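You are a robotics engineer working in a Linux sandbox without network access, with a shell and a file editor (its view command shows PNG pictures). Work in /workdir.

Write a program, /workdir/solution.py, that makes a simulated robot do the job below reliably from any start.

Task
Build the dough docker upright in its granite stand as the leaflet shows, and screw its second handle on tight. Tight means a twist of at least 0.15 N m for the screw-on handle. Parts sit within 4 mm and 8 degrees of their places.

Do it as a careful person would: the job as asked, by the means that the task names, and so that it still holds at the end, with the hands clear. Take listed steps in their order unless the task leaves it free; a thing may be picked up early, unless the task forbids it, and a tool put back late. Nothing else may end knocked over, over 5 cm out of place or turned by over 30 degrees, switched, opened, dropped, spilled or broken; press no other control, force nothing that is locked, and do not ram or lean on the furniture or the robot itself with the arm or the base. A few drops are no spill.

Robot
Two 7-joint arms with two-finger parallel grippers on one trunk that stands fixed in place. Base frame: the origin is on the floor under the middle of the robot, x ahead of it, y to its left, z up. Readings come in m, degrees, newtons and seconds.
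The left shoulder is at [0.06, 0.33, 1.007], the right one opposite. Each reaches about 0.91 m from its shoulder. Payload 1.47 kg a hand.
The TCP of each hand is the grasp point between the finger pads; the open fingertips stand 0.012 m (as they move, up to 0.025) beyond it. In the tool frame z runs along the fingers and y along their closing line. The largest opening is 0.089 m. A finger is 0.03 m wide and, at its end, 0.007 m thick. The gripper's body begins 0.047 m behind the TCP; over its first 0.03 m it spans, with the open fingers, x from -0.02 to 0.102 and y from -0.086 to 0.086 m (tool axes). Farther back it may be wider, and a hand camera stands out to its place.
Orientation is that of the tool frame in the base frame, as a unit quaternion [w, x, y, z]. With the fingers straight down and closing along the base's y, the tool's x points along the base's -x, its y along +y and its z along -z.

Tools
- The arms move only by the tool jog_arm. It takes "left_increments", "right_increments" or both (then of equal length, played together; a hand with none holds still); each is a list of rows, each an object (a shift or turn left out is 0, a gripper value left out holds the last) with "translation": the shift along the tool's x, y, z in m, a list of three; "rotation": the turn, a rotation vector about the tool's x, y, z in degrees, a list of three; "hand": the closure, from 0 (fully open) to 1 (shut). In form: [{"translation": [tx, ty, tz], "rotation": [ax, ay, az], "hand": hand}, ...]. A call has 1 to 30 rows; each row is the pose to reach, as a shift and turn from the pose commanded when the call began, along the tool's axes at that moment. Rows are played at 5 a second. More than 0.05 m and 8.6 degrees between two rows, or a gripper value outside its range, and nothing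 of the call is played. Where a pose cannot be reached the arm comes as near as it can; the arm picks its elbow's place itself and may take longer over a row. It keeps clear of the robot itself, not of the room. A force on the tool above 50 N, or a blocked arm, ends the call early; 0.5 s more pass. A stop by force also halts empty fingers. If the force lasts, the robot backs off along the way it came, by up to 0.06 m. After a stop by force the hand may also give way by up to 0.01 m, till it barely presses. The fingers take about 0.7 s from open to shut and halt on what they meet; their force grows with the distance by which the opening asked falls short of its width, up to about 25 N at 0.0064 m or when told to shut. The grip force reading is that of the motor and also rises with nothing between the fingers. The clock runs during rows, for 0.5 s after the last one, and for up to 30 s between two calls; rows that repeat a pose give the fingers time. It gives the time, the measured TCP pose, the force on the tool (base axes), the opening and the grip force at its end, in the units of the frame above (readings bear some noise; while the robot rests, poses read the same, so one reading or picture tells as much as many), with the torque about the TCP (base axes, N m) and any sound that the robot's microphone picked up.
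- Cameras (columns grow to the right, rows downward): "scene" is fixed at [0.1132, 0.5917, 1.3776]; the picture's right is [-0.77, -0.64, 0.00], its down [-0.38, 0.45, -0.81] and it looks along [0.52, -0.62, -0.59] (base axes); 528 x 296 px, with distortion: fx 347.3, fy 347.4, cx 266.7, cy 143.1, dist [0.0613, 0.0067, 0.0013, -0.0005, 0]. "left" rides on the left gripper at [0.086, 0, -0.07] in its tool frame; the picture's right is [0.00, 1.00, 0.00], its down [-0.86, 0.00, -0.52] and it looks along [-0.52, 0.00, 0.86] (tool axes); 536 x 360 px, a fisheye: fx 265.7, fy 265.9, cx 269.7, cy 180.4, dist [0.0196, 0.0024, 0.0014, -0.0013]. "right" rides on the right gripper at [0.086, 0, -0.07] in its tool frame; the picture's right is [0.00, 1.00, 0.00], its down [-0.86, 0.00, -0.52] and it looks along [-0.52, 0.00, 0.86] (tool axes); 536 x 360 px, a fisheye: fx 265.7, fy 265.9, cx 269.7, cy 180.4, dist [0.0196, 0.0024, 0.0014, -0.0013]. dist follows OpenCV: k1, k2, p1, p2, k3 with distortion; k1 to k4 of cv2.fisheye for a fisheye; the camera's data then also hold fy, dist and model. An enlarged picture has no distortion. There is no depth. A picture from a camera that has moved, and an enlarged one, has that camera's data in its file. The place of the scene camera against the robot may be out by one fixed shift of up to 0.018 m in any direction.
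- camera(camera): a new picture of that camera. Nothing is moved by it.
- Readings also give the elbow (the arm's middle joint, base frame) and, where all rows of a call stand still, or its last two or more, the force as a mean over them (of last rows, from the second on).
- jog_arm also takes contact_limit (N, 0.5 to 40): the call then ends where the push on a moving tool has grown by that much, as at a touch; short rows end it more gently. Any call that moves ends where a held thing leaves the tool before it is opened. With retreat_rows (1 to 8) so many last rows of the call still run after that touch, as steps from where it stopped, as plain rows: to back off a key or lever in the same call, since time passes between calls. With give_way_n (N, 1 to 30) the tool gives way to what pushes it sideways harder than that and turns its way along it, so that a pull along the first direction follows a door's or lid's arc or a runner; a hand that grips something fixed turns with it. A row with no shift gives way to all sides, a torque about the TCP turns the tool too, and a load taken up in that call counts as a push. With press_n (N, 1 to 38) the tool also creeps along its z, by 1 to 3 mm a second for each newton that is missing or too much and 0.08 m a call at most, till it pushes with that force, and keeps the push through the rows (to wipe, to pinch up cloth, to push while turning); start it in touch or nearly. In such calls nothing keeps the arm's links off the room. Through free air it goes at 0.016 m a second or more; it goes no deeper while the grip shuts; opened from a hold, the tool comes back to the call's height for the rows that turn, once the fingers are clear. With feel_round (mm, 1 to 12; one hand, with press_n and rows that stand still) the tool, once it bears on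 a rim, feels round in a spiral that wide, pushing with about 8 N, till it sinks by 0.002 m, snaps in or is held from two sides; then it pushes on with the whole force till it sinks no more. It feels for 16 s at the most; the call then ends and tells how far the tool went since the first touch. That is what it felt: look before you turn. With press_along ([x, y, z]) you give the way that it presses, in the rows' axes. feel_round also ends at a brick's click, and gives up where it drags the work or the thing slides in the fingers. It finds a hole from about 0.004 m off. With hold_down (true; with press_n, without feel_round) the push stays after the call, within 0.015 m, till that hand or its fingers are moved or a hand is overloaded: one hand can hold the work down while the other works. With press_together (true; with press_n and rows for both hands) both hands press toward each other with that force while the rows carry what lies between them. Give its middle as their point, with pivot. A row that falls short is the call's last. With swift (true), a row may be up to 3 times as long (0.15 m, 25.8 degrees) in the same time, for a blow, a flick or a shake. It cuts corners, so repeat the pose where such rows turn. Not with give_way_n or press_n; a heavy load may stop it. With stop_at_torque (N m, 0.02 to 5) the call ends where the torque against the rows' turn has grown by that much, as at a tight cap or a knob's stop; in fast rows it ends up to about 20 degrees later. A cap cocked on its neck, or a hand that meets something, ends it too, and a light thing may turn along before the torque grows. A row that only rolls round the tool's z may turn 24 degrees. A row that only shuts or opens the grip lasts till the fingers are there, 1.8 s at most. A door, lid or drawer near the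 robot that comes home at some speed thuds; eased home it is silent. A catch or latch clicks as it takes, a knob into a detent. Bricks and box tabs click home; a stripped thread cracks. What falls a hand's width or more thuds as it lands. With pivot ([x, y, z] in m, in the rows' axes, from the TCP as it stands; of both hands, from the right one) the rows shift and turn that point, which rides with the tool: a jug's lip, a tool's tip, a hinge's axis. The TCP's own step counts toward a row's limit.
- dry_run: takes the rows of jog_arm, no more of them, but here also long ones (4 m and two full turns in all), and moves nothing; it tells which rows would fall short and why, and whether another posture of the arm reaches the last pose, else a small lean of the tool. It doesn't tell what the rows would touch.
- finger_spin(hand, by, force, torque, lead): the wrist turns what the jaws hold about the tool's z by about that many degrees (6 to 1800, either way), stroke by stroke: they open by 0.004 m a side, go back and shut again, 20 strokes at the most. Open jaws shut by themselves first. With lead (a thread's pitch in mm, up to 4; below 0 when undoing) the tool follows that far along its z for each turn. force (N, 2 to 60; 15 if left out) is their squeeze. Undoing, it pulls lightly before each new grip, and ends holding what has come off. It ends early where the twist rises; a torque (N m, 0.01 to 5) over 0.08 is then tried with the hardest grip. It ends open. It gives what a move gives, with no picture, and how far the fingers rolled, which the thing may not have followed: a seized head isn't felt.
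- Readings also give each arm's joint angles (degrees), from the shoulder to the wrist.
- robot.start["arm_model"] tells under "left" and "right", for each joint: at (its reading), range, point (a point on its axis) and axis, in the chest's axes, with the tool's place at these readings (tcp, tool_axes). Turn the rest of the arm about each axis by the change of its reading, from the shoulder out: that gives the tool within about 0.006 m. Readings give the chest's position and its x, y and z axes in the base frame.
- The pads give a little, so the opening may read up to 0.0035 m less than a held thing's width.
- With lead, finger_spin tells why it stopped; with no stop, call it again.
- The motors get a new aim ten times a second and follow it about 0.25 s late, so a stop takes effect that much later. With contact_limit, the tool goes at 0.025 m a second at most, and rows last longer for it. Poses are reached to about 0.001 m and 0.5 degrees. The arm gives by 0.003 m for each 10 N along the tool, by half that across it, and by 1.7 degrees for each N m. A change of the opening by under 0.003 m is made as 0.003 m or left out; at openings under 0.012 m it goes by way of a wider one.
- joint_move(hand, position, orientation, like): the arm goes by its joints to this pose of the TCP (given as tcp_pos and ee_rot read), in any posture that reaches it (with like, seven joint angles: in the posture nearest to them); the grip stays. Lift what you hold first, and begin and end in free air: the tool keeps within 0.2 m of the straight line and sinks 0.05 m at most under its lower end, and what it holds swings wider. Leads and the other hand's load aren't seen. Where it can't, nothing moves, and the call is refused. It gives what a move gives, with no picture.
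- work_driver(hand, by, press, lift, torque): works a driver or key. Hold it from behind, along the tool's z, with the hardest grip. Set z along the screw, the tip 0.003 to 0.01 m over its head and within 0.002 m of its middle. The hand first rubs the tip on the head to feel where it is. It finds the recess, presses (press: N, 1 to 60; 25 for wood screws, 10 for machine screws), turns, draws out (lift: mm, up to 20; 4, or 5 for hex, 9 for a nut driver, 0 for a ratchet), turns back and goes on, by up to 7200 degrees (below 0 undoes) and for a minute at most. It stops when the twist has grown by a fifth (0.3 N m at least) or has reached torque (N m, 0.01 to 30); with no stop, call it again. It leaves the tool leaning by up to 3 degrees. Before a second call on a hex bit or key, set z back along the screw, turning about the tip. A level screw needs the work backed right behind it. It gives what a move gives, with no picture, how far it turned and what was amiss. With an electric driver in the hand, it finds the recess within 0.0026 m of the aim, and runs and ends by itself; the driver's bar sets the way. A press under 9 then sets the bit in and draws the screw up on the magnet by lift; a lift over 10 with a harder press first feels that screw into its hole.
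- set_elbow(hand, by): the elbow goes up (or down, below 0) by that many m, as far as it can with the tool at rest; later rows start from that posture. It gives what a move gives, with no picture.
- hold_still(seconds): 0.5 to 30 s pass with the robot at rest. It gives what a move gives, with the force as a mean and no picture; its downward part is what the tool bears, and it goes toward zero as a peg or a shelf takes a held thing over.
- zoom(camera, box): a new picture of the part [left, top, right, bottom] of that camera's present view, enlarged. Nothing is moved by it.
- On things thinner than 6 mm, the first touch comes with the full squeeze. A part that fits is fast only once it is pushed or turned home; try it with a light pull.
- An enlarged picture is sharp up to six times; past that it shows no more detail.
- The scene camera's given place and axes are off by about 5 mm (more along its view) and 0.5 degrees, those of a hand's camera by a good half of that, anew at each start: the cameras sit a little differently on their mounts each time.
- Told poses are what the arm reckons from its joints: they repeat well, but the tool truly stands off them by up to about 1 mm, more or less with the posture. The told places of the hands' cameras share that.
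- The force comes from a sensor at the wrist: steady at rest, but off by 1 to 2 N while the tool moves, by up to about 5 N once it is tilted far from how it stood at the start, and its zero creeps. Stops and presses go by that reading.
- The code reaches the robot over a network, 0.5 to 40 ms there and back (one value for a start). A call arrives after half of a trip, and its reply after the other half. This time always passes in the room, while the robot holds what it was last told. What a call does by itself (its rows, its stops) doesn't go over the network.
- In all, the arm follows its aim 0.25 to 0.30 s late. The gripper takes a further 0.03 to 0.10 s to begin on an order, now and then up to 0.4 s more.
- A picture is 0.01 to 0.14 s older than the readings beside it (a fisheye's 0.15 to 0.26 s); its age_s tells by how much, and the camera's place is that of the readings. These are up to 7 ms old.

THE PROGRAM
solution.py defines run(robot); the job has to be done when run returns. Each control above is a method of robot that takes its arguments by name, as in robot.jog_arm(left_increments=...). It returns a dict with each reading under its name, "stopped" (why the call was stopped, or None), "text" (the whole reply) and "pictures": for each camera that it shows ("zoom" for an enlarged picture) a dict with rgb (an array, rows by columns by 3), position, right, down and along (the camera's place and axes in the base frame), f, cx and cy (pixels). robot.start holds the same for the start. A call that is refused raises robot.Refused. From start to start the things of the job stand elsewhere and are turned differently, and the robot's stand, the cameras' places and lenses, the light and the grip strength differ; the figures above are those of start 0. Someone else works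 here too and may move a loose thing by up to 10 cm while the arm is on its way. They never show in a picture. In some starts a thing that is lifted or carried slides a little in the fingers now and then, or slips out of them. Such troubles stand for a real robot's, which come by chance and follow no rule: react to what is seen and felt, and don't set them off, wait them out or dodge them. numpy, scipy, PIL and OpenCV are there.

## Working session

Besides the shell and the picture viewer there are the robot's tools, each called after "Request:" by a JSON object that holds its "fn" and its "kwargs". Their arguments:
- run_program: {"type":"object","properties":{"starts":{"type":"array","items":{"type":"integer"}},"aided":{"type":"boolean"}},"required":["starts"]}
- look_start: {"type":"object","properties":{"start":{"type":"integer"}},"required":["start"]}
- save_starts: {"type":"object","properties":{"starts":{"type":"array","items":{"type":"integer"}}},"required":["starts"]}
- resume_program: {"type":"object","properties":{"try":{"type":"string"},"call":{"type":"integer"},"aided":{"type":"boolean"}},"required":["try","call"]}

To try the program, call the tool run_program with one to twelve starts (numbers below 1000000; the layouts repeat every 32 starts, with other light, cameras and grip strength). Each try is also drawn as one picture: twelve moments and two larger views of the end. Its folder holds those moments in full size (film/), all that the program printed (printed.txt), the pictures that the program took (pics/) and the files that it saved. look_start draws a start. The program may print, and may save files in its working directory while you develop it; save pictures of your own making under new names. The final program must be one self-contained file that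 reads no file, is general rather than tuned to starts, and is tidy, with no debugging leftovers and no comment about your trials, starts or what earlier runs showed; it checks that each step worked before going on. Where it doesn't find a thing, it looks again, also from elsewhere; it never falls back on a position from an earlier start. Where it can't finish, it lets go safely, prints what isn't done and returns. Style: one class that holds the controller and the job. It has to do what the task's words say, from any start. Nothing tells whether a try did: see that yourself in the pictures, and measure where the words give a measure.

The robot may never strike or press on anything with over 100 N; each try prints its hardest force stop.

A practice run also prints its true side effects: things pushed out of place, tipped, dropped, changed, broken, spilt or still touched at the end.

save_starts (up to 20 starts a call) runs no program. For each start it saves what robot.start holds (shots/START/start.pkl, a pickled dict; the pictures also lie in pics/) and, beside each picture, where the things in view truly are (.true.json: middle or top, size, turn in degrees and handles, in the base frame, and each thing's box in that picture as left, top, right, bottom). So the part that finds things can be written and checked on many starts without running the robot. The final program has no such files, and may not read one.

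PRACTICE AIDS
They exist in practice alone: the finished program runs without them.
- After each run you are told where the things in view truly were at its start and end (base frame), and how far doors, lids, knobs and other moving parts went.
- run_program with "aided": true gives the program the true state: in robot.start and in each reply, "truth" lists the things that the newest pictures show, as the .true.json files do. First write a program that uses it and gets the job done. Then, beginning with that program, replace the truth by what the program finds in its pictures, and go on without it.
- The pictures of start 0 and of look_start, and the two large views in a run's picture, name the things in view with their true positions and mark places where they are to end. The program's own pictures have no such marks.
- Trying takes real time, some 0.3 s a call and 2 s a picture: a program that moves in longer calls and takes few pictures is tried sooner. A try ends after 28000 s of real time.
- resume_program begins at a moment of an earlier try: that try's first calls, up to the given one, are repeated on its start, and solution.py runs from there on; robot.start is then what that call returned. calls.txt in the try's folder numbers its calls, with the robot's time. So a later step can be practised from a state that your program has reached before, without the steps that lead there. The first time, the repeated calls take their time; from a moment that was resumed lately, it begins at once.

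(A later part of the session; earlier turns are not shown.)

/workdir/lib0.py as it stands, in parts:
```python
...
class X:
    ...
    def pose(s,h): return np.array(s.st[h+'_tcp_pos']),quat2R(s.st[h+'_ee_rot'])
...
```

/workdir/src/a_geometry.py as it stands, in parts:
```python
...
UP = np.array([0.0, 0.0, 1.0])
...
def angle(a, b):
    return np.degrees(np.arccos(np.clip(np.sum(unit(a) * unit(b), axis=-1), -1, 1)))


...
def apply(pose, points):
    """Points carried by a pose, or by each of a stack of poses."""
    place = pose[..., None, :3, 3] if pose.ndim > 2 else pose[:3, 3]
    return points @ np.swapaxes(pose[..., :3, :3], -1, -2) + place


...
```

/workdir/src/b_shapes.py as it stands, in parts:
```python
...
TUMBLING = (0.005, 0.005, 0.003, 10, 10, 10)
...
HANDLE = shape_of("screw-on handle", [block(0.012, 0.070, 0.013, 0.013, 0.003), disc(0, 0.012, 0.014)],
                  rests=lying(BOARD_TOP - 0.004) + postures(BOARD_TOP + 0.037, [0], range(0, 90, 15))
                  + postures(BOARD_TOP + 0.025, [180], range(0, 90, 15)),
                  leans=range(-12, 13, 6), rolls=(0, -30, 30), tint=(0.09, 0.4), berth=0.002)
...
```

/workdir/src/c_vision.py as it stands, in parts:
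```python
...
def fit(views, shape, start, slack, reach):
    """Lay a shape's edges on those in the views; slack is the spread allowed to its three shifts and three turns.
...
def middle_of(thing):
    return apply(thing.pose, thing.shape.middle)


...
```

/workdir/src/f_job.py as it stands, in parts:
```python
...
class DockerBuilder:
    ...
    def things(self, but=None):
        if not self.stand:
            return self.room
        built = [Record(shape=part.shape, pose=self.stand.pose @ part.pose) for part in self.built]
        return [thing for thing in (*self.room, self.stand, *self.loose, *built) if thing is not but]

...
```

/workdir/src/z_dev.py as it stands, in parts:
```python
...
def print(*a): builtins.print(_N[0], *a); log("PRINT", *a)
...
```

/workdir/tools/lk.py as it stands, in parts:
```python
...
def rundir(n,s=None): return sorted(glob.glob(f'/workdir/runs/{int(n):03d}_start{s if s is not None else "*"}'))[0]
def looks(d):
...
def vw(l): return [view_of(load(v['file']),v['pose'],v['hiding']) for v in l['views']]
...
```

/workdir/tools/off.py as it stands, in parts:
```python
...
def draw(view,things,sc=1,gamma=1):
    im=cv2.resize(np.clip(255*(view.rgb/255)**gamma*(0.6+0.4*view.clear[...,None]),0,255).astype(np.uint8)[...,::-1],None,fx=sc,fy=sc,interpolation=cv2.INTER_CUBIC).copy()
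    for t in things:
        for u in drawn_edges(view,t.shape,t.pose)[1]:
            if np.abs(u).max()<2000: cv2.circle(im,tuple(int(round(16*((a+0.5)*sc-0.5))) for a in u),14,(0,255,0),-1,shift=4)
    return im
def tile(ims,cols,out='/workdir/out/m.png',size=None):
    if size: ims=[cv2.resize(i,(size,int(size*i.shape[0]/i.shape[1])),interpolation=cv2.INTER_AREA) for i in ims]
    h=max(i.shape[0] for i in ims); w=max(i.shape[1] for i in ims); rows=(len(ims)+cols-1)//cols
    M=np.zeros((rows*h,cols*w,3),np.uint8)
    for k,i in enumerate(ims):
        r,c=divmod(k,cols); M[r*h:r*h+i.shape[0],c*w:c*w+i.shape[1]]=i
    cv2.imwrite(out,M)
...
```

View /workdir/out/m.png

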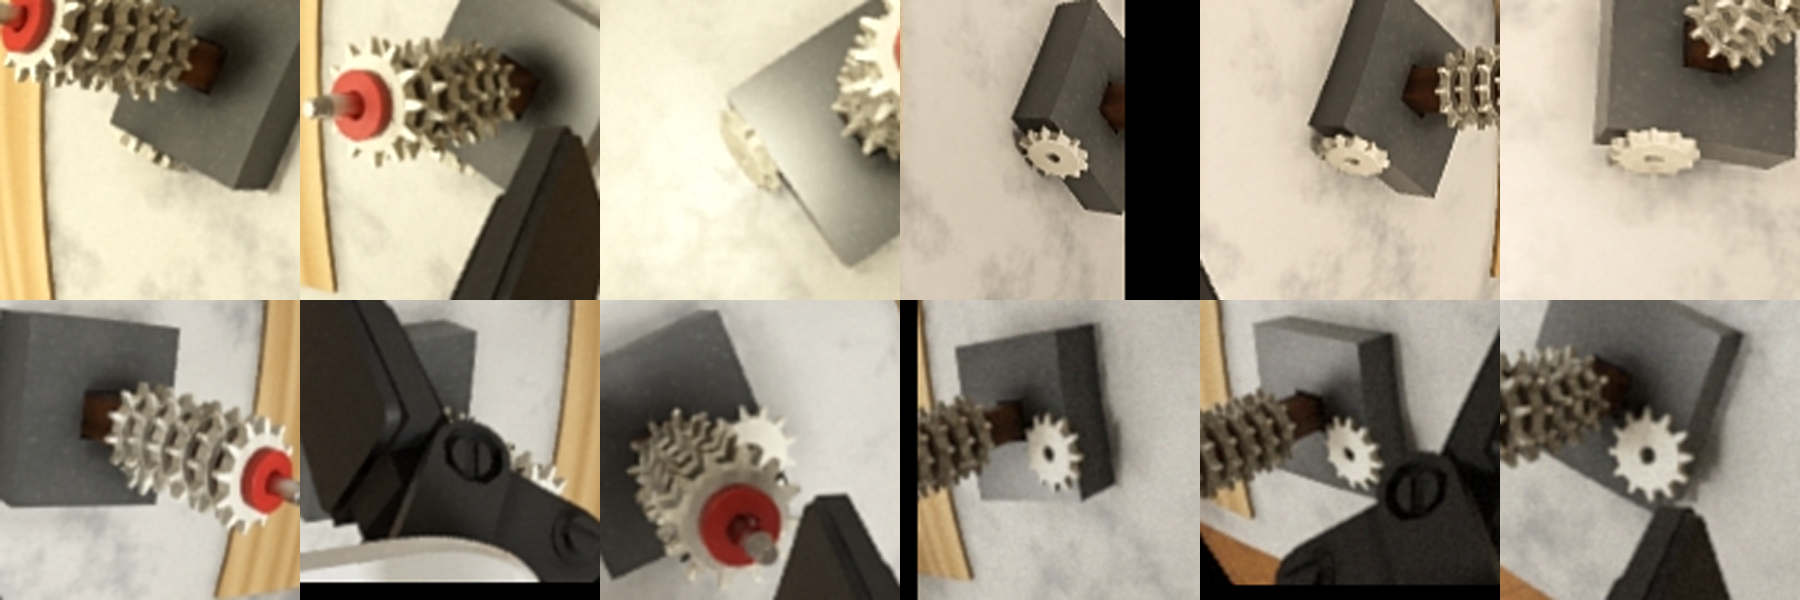

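```bash
cd /workdir; f(){ sed -e 's/q \[[^]]*\]//' -e "s/{'like[^}]*}//" -e 's/; the commanded pose is now the measured one//' -e 's/jog_arm//' | grep -v "hold_still\|zoom" | cut -c1-190; }; for s in 1 3 4 13 14 15; do echo "== $s"; grep -B12 "didn't close" runs/020_start$s/log.txt | f | grep -v "best_fit\|joint_move"; done
```

```text
== 1
    settled spiked wheel [0.5499 0.207  0.7525] sup 0.87 tilt 0.0 hd 3.1 ERR [-0.1 -0.   0.5] T0 Y-57.0
  > plan_pick spiked wheel w 0.055 left cost 1.14 tilt 15 at [0.0001 0.0005 0.0264] cpu 1.0
    settled spiked wheel [0.5498 0.2075 0.7525] sup 0.86 tilt 0.0 hd 3.0 ERR [-0.2  0.5  0.5] T0 Y-57.0
105  l {'n': 1, 'hand': 0.21} t 176.6 [0.5532, 0.2224, 0.8319]  w 0.0699 F [0.2, -0.3, 0.2] Tz -0.01 
106  l {'n': 1} t 177.5 [0.5515, 0.2159, 0.8034]  w 0.0699 F [-0.1, -0.3, 0.2] Tz -0.01 
107  l {'contact_limit': 5, 'n': 8} t 179.6 [0.5495, 0.2079, 0.7746]  w 0.0699 F [-0.1, 0.0, 0.4] Tz 0.01 
108  l {'n': 1, 'hand': 1.0} t 180.9 [0.5501, 0.2082, 0.7753]  w 0.0 F [-1.0, 0.6, 2.4] Tz 0.01 
109  l {'n': 1, 'hand': 0.21} t 182.3 [0.5501, 0.2081, 0.7746]  w 0.0699 F [0.2, -0.2, 0.1] Tz -0.01 
PRINT spiked wheel: the fingers didn't close on it
== 3
    settled red spacer [ 0.5524 -0.4641  0.7525] sup 0.68 tilt 0.1 hd -4.4 ERR [0.4 0.9 0.5] T0 Y117.0
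  > plan_pick red spacer w 0.03 right cost 1.19 tilt 15 at [0.     0.0012 0.0292] cpu 1.4
    settled red spacer [ 0.5527 -0.4643  0.7525] sup 0.67 tilt 0.0 hd -1.5 ERR [0.7 0.7 0.5] T0 Y117.0
183  r {'n': 1, 'hand': 0.49} t 306.1 [0.5534, -0.4473, 0.8353]  w 0.0452 F [-0.5, -0.7, -1.5] Tz 0.02 
184  r {'n': 2} t 307.0 [0.553, -0.455, 0.8057]  w 0.0452 F [-0.7, -0.4, -1.3] Tz 0.03 
185  r {'contact_limit': 5, 'n': 8} t 309.2 [0.5526, -0.4631, 0.7773]  w 0.0452 F [-0.8, -0.5, -1.4] Tz 0.04 
186  r {'n': 1, 'hand': 1.0} t 310.3 [0.5526, -0.4631, 0.7773]  w 0.0 F [-0.9, -0.5, -1.4] Tz 0.04 
187  r {'n': 1, 'hand': 0.49} t 311.4 [0.5526, -0.4631, 0.7773]  w 0.0449 F [-0.8, -0.5, -1.4] Tz 0.04 
PRINT red spacer: the fingers didn't close on it
== 4
    settled screw-on handle [ 0.6969 -0.0272  0.7774] sup 0.45 tilt 19.5 hd 132.7 
  > plan_pick screw-on handle w 0.026 right cost 0.21 tilt 30 at [0.     0.0044 0.0646] cpu 2.1
    settled screw-on handle [ 0.7002 -0.0317  0.7775] sup 0.48 tilt 23.2 hd 63.5 
392  r {'n': 1, 'hand': 0.48} t 634.0 [0.6926, -0.0301, 0.8661]  w 0.0463 F [0.7, -0.1, 0.2] Tz 0.02 
393  r {'n': 2} t 635.1 [0.6966, -0.0244, 0.8358]  w 0.0463 F [0.7, 0.2, -0.4] Tz 0.0 
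394  r {'contact_limit': 5, 'n': 8} t 637.2 [0.7026, -0.0246, 0.8058]  w 0.0463 F [0.6, -0.1, -0.3] Tz 0.01 
395  r {'n': 1, 'hand': 1.0} t 638.7 [0.7023, -0.024, 0.8069]  w 0.0341 F [0.7, -0.6, 2.3] Tz 0.0 
396  r {'n': 1, 'hand': 0.48} t 639.7 [0.7017, -0.0241, 0.806]  w 0.0461 F [0.6, 0.1, 0.0] Tz 0.0 
PRINT screw-on handle: the fingers didn't close on it
== 13
    settled screw-on handle [0.4883 0.0599 0.7774] sup 0.49 tilt 18.7 hd 75.0 
  > plan_pick screw-on handle w 0.026 left cost 0.11 tilt 20 at [0.     0.003  0.0653] cpu 3.0
    settled screw-on handle [0.4921 0.0716 0.7768] sup 0.44 tilt 31.2 hd 148.7 
431  l {'n': 1, 'hand': 0.48} t 713.4 [0.4937, 0.0582, 0.8673]  w 0.046 F [0.1, -0.2, -0.1] Tz 0.01 
432  l {'n': 2} t 714.4 [0.5067, 0.0589, 0.8345]  w 0.046 F [0.4, -0.6, 0.2] Tz 0.0 
433  l {'contact_limit': 5, 'n': 8} t 716.5 [0.5032, 0.0648, 0.8039]  w 0.046 F [0.4, -0.2, 0.0] Tz 0.01 
434  l {'n': 1, 'hand': 1.0} t 717.7 [0.5033, 0.0644, 0.8049]  w 0.0341 F [0.2, -0.5, 1.4] Tz 0.02 
435  l {'n': 1, 'hand': 0.48} t 718.7 [0.503, 0.0647, 0.8034]  w 0.046 F [-0.1, -0.3, -0.2] Tz 0.0 
PRINT screw-on handle: the fingers didn't close on it
== 14
    settled spiked wheel [0.6271 0.0369 0.7525] sup 0.88 tilt 0.0 hd 6.2 ERR [-0.9  0.9  0.5] T0 Y-24.0
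  > plan_pick spiked wheel w 0.055 right cost 1.06 tilt 15 at [-0.0005  0.0001  0.0264] cpu 1.5
    settled spiked wheel [0.6278 0.0366 0.7525] sup 0.88 tilt 0.0 hd 6.2 ERR [-0.2  0.6  0.5] T0 Y-24.0
184  r {'n': 1, 'hand': 0.21} t 358.7 [0.6113, 0.0389, 0.8329]  w 0.0699 F [0.4, -0.6, 0.1] Tz 0.04 
185  r {'n': 2} t 359.7 [0.6202, 0.0382, 0.804]  w 0.0699 F [0.1, -0.3, 0.1] Tz 0.03 
186  r {'contact_limit': 5, 'n': 8} t 361.9 [0.6274, 0.0366, 0.7747]  w 0.0699 F [0.0, 0.0, 0.0] Tz 0.02 
187  r {'n': 1, 'hand': 1.0} t 363.3 [0.6276, 0.0362, 0.7747]  w 0.0 F [-0.3, -0.7, 0.5] Tz 0.03 
188  r {'n': 1, 'hand': 0.21} t 364.7 [0.6272, 0.0367, 0.7747]  w 0.0699 F [-0.2, 0.4, 0.2] Tz 0.0 
PRINT spiked wheel: the fingers didn't close on it
== 15
    settled red spacer [ 0.6906 -0.3495  0.7525] sup 0.63 tilt 0.0 hd 0.9 ERR [-0.4 -0.5  0.5] T0 Y119.0
  > plan_pick red spacer w 0.03 right cost 1.96 tilt 20 at [-0.0008  0.0008  0.0298] cpu 2.5
    settled red spacer [ 0.6903 -0.3494  0.7525] sup 0.65 tilt 0.1 hd -3.4 ERR [-0.7 -0.4  0.5] T0 Y119.0
172  r {'n': 1, 'hand': 0.49} t 287.6 [0.6749, -0.3342, 0.8342]  w 0.0451 F [0.2, 0.1, -0.1] Tz -0.03 
173  r {'n': 1} t 288.5 [0.6826, -0.3412, 0.8058]  w 0.0451 F [-0.1, 0.0, -0.1] Tz -0.01 
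174  r {'contact_limit': 5, 'n': 8} t 290.7 [0.6898, -0.3488, 0.7782]  w 0.0451 F [0.3, 0.0, 0.1] Tz -0.03 
175  r {'n': 1, 'hand': 1.0} t 291.8 [0.6896, -0.3489, 0.7779]  w 0.0 F [0.0, 0.0, 0.1] Tz -0.02 
176  r {'n': 1, 'hand': 0.49} t 293.0 [0.6899, -0.349, 0.7785]  w 0.0451 F [0.1, 0.1, 0.1] Tz -0.02 
PRINT red spacer: the fingers didn't close on it
--
    settled screw-on handle [0.5506 0.0109 0.7774] sup 0.48 tilt 18.6 hd 76.3 
  > plan_pick screw-on handle w 0.026 left cost 0.40 tilt 30 at [ 0.0044 -0.      0.0646] cpu 3.8
    settled screw-on handle [0.5589 0.0027 0.775 ] sup 0.79 tilt 0.0 hd 119.2 
445  l {'n': 1, 'hand': 0.48} t 756.4 [0.5843, 0.0383, 0.8546]  w 0.0465 F [-0.6, 0.9, 0.1] Tz 0.12 
446  l {'n': 3} t 757.5 [0.5633, 0.0219, 0.8315]  w 0.0465 F [-0.6, 0.4, 0.3] Tz 0.07 
447  l {'contact_limit': 5, 'n': 8} t 759.6 [0.5595, 0.0069, 0.8044]  w 0.0459 F [-0.6, 0.4, 0.2] Tz 0.08 
448  l {'n': 1, 'hand': 1.0} t 761.1 [0.5596, 0.0069, 0.8047]  w 0.0339 F [-0.6, 0.6, 0.3] Tz 0.07 
449  l {'n': 1, 'hand': 0.48} t 762.1 [0.5597, 0.0069, 0.8048]  w 0.0459 F [-0.6, 0.5, 0.2] Tz 0.08 
PRINT screw-on handle: the fingers didn't close on it
```

```bash
cd /workdir; f(){ sed -e 's/q \[[^]]*\]//' -e "s/{'like[^}]*}//" -e 's/; the commanded pose is now the measured one//' -e 's/jog_arm//' | grep -v "hold_still\|zoom" | cut -c1-200; }; for s in 3 7 14; do echo "== $s"; awk '/built 1 /{exit} /settled axle|in_fingers axle|level_fit gran|contact_limit.: 9|PRINT|plan_pick/{print}' runs/020_start$s/log.txt | f; done; echo; grep -B6 "lined up" runs/020_start7/log.txt | f;  grep -B6 "didn't go in" runs/020_start13/log.txt | f; echo; grep -B10 -A3 "held up" runs/020_start9/log.txt | cut -c1-330;  grep -B12 "no hand could" runs/020_start2/log.txt | f
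```

```text
== 3
    settled axle [ 0.8938 -0.3505  0.8452] sup 0.67 tilt 0.0 hd 87.8 ERR [0.8 1.5 0.2] T0 Y176.0
  > plan_pick axle w 0.01 right cost 0.52 tilt 35 at [0.     0.0051 0.1922] cpu 6.3
    settled axle [ 0.8933 -0.3511  0.8452] sup 0.54 tilt 0.0 hd 130.3 ERR [0.3 0.9 0.2] T0 Y176.0
    in_fingers axle [ 0.6764 -0.1622  0.8994] sup 0.67 tilt 0.5 hd 151.2 ERR [-0.6 -0.2  0.4] T1 Y-125.0
    level_fit granite stand [ 0.7043 -0.1123  0.761 ] sup 0.80 tilt 0.0 hd 60.4 ERR [-0.7  0.7  0. ] T0 Y-120.0
49  r {'contact_limit': 9, 'n': 13} t 93.8 [0.7029, -0.1153, 0.9701]  w 0.0099 F [-1.5, 0.0, 3.7] Tz -0.06 STOP stopped in row 8 (right hand): the force on the tool changed by as much as was asked; th
PRINT axle: it didn't go in
    in_fingers axle [ 0.6543 -0.0907  0.9008] sup 0.59 tilt 0.3 hd 60.7 ERR [0.3 0.3 1.8] T1 Y150.0
    level_fit granite stand [ 0.7054 -0.1119  0.761 ] sup 0.82 tilt 0.0 hd 60.4 ERR [0.4 1.1 0. ] T0 Y-120.0
56  r {'contact_limit': 9, 'n': 13} t 105.8 [0.7024, -0.1104, 0.9406]  w 0.0099 F [-3.1, -1.8, 4.8] Tz 0.17 
== 7
    settled axle [ 0.6435 -0.1425  0.8533] sup 0.55 tilt 0.0 hd 55.5 ERR [-0.5  0.5  0.3] T0 Y-45.0
  > plan_pick axle w 0.01 right cost 0.25 tilt 25 at [-0.001   0.0036  0.193 ] cpu 7.5
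    settled axle [ 0.6441 -0.1429  0.8533] sup 0.58 tilt 0.0 hd 32.8 ERR [0.1 0.1 0.3] T0 Y-45.0
    in_fingers axle [0.4884 0.0641 0.8996] sup 0.59 tilt 0.6 hd 89.8 ERR [-0.6  0.1  0.6] T0 Y-10.0
    level_fit granite stand [0.532  0.0757 0.761 ] sup 0.81 tilt 0.0 hd 90.4 ERR [-0.  -0.3 -0. ] T0 Y90.0
48  r {'contact_limit': 9, 'n': 13} t 93.5 [0.5298, 0.0748, 0.9712]  w 0.0099 F [1.2, 0.1, -0.9] Tz 0.01 STOP stopped in row 8 (right hand): the force on the tool changed by as much as was asked; the 
PRINT axle: it didn't go in
    in_fingers axle [0.5495 0.0329 0.8992] sup 0.55 tilt 0.4 hd 177.6 ERR [ 0.5 -0.1  0.2] T0 Y86.0
    level_fit granite stand [0.5321 0.076  0.761 ] sup 0.83 tilt 0.0 hd 90.4 ERR [0.1 0.  0. ] T0 Y90.0
55  r {'contact_limit': 9, 'n': 13} t 104.1 [0.5318, 0.0757, 0.9701]  w 0.0099 F [0.4, 0.1, 0.6] Tz 0.07 STOP stopped in row 8 (right hand): the force on the tool changed by as much as was asked; the 
PRINT axle: it didn't go in
    in_fingers axle [0.486  0.0688 0.8989] sup 0.50 tilt 0.4 hd 88.3 ERR [-2.  -0.2 -0.1] T1 Y-15.0
    level_fit granite stand [0.5318 0.0755 0.761 ] sup 0.84 tilt 0.0 hd 90.4 ERR [-0.2 -0.5  0. ] T0 Y90.0
62  r {'contact_limit': 9, 'n': 13} t 114.9 [0.5308, 0.0757, 0.9719]  w 0.0099 F [0.7, 0.0, 0.3] Tz 0.01 STOP stopped in row 8 (right hand): the force on the tool changed by as much as was asked; the 
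PRINT axle: it didn't go in
    in_fingers axle [0.5524 0.0359 0.8996] sup 0.60 tilt 0.3 hd -178.3 ERR [ 0.4 -1.1 -0.4] T1 Y92.0
    level_fit granite stand [0.532  0.0753 0.761 ] sup 0.82 tilt 0.0 hd 90.5 ERR [-0.  -0.7  0. ] T0 Y90.0
69  r {'contact_limit': 9, 'n': 13} t 127.0 [0.5316, 0.074, 0.9411]  w 0.0099 F [0.9, -0.6, 4.5] Tz 0.02 
== 14
    settled axle [ 0.7933 -0.5741  0.8532] sup 0.62 tilt 0.0 hd 83.8 ERR [0.3 0.9 0.2] T0 Y81.0
  > plan_pick axle w 0.01 right cost 0.18 tilt 25 at [0.001  0.0036 0.193 ] cpu 5.2
    settled axle [ 0.7932 -0.5745  0.8532] sup 0.62 tilt 0.0 hd 48.9 ERR [0.2 0.5 0.2] T0 Y81.0
    in_fingers axle [ 0.6094 -0.2058  0.8989] sup 0.61 tilt 0.7 hd 145.0 ERR [-1.6  0.2  1.9] T1 Y141.0
    level_fit granite stand [ 0.6433 -0.1778  0.761 ] sup 0.80 tilt 0.0 hd 54.6 ERR [-0.7  1.2 -0. ] T0 Y-125.0
48  r {'contact_limit': 9, 'n': 13} t 94.9 [0.6402, -0.1805, 0.9704]  w 0.0097 F [-0.3, 0.1, -1.6] Tz 0.04 STOP stopped in row 8 (right hand): the force on the tool changed by as much as was asked; th
PRINT axle: it didn't go in
    in_fingers axle [ 0.6108 -0.2104  0.8986] sup 0.71 tilt 0.3 hd 144.5 ERR [-1.2  0.6  0.6] T0 Y147.0
    level_fit granite stand [ 0.6434 -0.1782  0.761 ] sup 0.78 tilt 0.0 hd 54.6 ERR [-0.6  0.8  0. ] T0 Y-125.0
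54  r {'contact_limit': 9, 'n': 13} t 104.1 [0.6425, -0.1797, 0.9425]  w 0.0097 F [-1.6, 0.1, 5.6] Tz -0.03 

86 joint_move l  t 155.6 [0.4768, 0.1356, 1.0873]  w 0.0539 F [0.2, 0.3, 0.0] Tz -0.01 
87 joint_move l  t 156.8 [0.488, 0.086, 0.9967]  w 0.0539 F [0.1, 0.1, 0.5] Tz 0.02 
    in_fingers spiked wheel [0.4899 0.0868 0.9752] sup 0.39 tilt 1.0 hd 59.6 ERR [0.9 0.8 1.2] T4 Y-142.0
    level_fit axle [0.5322 0.0765 0.8532] sup 0.63 tilt 0.0 hd 50.9 ERR [0.2 0.5 0.2] T0 Y92.0
PRINT spiked wheel: it can't be lined up with its place
    in_fingers red spacer [ 0.6013 -0.0623  0.9752] sup 0.82 tilt 0.6 hd 107.2 ERR [ 0.3 -0.3  0.2] T0 Y-174.0
    level_fit spiked wheel [ 0.6416 -0.0376  0.881 ] sup 0.67 tilt 0.0 hd 4.9 ERR [ 0.6 -0.6  0. ] T0 Y95.0
224  r {'n': 2} t 373.1 [0.6412, -0.0381, 0.9995]  w 0.0296 F [-0.2, -0.3, 0.1] Tz 0.0 
225  r {'contact_limit': 4, 'n': 19} t 374.9 [0.6416, -0.0382, 0.9883]  w 0.0296 F [0.0, 0.0, 0.2] Tz -0.01 STOP stopped in row 6 (right hand): the force on the tool changed by as much as was asked; t
PRINT red spacer: it didn't go in

  > plan_pick None cpu 0.6
  > plan_pick None cpu 1.1
  > plan_pick None cpu 0.8
368 jog_arm r {'n': 1, 'hand': 1.0} t 606.7 [0.8389, -0.1585, 0.8666] q [20, 57, -2, 62, -59, 41, 90] w 0.0 F [-0.1, -0.6, 0.1] Tz 0.05 
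369 joint_move r {'like': [4.98, 11.85, -0.0, 90.46, -0.0, 62.69, 0.0]} t 609.6 [0.658, -0.2774, 1.0671] q [4, 12, 2, 90, 0, 63, 0] w 0.0 F [0.1, -0.6, 0.3] Tz 0.0 
370 joint_move r {'like': [0.61, 59.42, -0.0, 67.03, 86.75, 37.33, -111.97]} t 612.5 [0.8516, -0.232, 0.8224] q [-1, 60, 3, 67, 84, 36, -112] w 0.0 F [0.3, -0.6, -0.3] Tz 0.1 
371 jog_arm r {'n': 2} t 613.6 [0.8885, -0.1953, 0.8042] q [4, 73, 0, 47, 79, 36, -101] w 0.0 F [0.3, -0.6, 0.3] Tz 0.1 
372 jog_arm r {'contact_limit': 3, 'n': 4} t 615.3 [0.8887, -0.1955, 0.7913] q [3, 75, 1, 46, 79, 35, -101] w 0.0 F [0.2, -0.7, 0.4] Tz 0.1 STOP stopped in row 4 (right hand): the force on the tool changed by as much as was asked; the commanded pose now lies on the row's line, as far along as the tool got
373 jog_arm r {'press_n': 7, 'press_along': [-0.87, 0.0, 0.5], 'n': 15} t 618.9 [0.8896, -0.2365, 0.7915] q [-1, 75, 1, 45, 78, 39, -103] w 0.0 F [-2.0, 2.5, 7.1] Tz 0.13 
374 jog_arm r {'n': 2} t 620.1 [0.8752, -0.2541, 0.8406] q [-2, 64, 2, 58, 78, 39, -104] w 0.0 F [0.1, -0.5, 0.1] Tz 0.07 
PRINT screw-on handle: the arm was held up
375 jog_arm r {'n': 3} t 621.4 [0.8381, -0.2911, 0.8702] q [-7, 52, 3, 73, 80, 41, -110] w 0.0 F [0.2, -0.7, 0.1] Tz 0.11 
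376 jog_arm r {'n': 1, 'hand': 0.0} t 622.8 [0.8382, -0.2911, 0.8702] q [-7, 52, 3, 73, 80, 41, -110] w 0.0887 F [0.2, -0.6, 0.1] Tz 0.1 
377 joint_move r {'like': [-2.9, -21.14, -0.0, 128.88, 0.88, 57.28, -3.26]} t 626.1 [0.4901, -0.3493, 1.0501] q [-3, -21, 0, 129, 1, 57, -3] w 0.0887 F [0.4, -0.8, 0.2] Tz 0.01 
374 joint_move r  t 620.2 [0.4451, -0.4774, 0.8579]  w 0.0884 F [-0.2, -0.1, -0.2] Tz 0.01 
    best_fit red spacer [ 0.4223 -0.4654  0.7499] sup 0.72 tilt 21.5 hd -177.4 ERR [-0.7  0.6 -0.1] T22 Y-82.0
    settled red spacer [ 0.4222 -0.4654  0.7497] sup 0.71 tilt 21.7 hd -176.6 ERR [-0.8  0.6 -0.3] T22 Y-82.0
  > plan_pick None cpu 1.0
377  r {'n': 1, 'hand': 1.0} t 626.5 [0.4448, -0.4774, 0.8576]  w 0.0 F [-0.5, 0.0, 0.4] Tz 0.01 
378 joint_move r  t 630.1 [0.4223, -0.4644, 0.839]  w 0.0 F [0.0, 0.2, 0.2] Tz 0.01 
379  r {'n': 2} t 631.8 [0.4253, -0.4553, 0.7924]  w 0.0 F [-0.1, 0.2, 0.3] Tz 0.01 
380  r {'contact_limit': 3, 'n': 4} t 633.2 [0.4254, -0.4555, 0.7828]  w 0.0 F [-0.5, 0.0, 0.6] Tz 0.0 STOP stopped in row 4 (right hand): the force on the tool changed by as much as was asked; the co
381  r {'press_n': 7, 'press_along': [-0.18, -0.0, 0.98], 'n': 16} t 636.9 [0.39, -0.4352, 0.7661]  w 0.0 F [2.7, -1.6, 6.1] Tz 0.03 
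382  r {'n': 2} t 637.8 [0.3851, -0.437, 0.822]  w 0.0 F [-0.3, 0.2, -0.1] Tz 0.0 
PRINT red spacer: no hand could take it where it lay
```

```bash
cd /workdir/tools; python - <<'E'
from t9 import *
ims=[]
for s in (4,13,15):
    L=looks(rundir(20,s))
    for i,l in enumerate(L):
        if l['kind']=='settled' and l['found'][0][0].startswith('screw') and 10<angle(l['found'][0][1][:3,2],UP)<45:
            ps=L[i-1]['args'][1]; prior=ps[len(ps)//2-1]; v=vw(l)
            t=fit(v,HANDLE,prior,TUMBLING,0.003)
            print(s,l['n'],l['found'][0][2],'prior fit',t.support,angle(t.pose[:3,2],UP),middle_of(t)-apply(prior,HANDLE.middle))
            ims+=[draw(v[0],things(l)),draw(v[0],[Record(shape=HANDLE,pose=prior)])]; break
for s in (7,3):
    L=looks(rundir(20,s)); l=[l for l in L if l['kind']=='settled'][0]; ims.append(draw(vw(l)[0],things(l)))
tile(ims,4,size=450)
E
```

```text
4 388 0.449852565787235 prior fit 0.6503645811590497 0.3050839788683924 [-0.00098836 -0.00013044 -0.00161084]
13 427 0.4874081235081116 prior fit 0.6451220988083112 0.2388905670768399 [-0.0012097   0.0006106  -0.00317665]
15 441 0.4838852336557324 prior fit 0.7196189536197679 0.3911545339300496 [-0.00012308  0.00058922 -0.00090162]
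```

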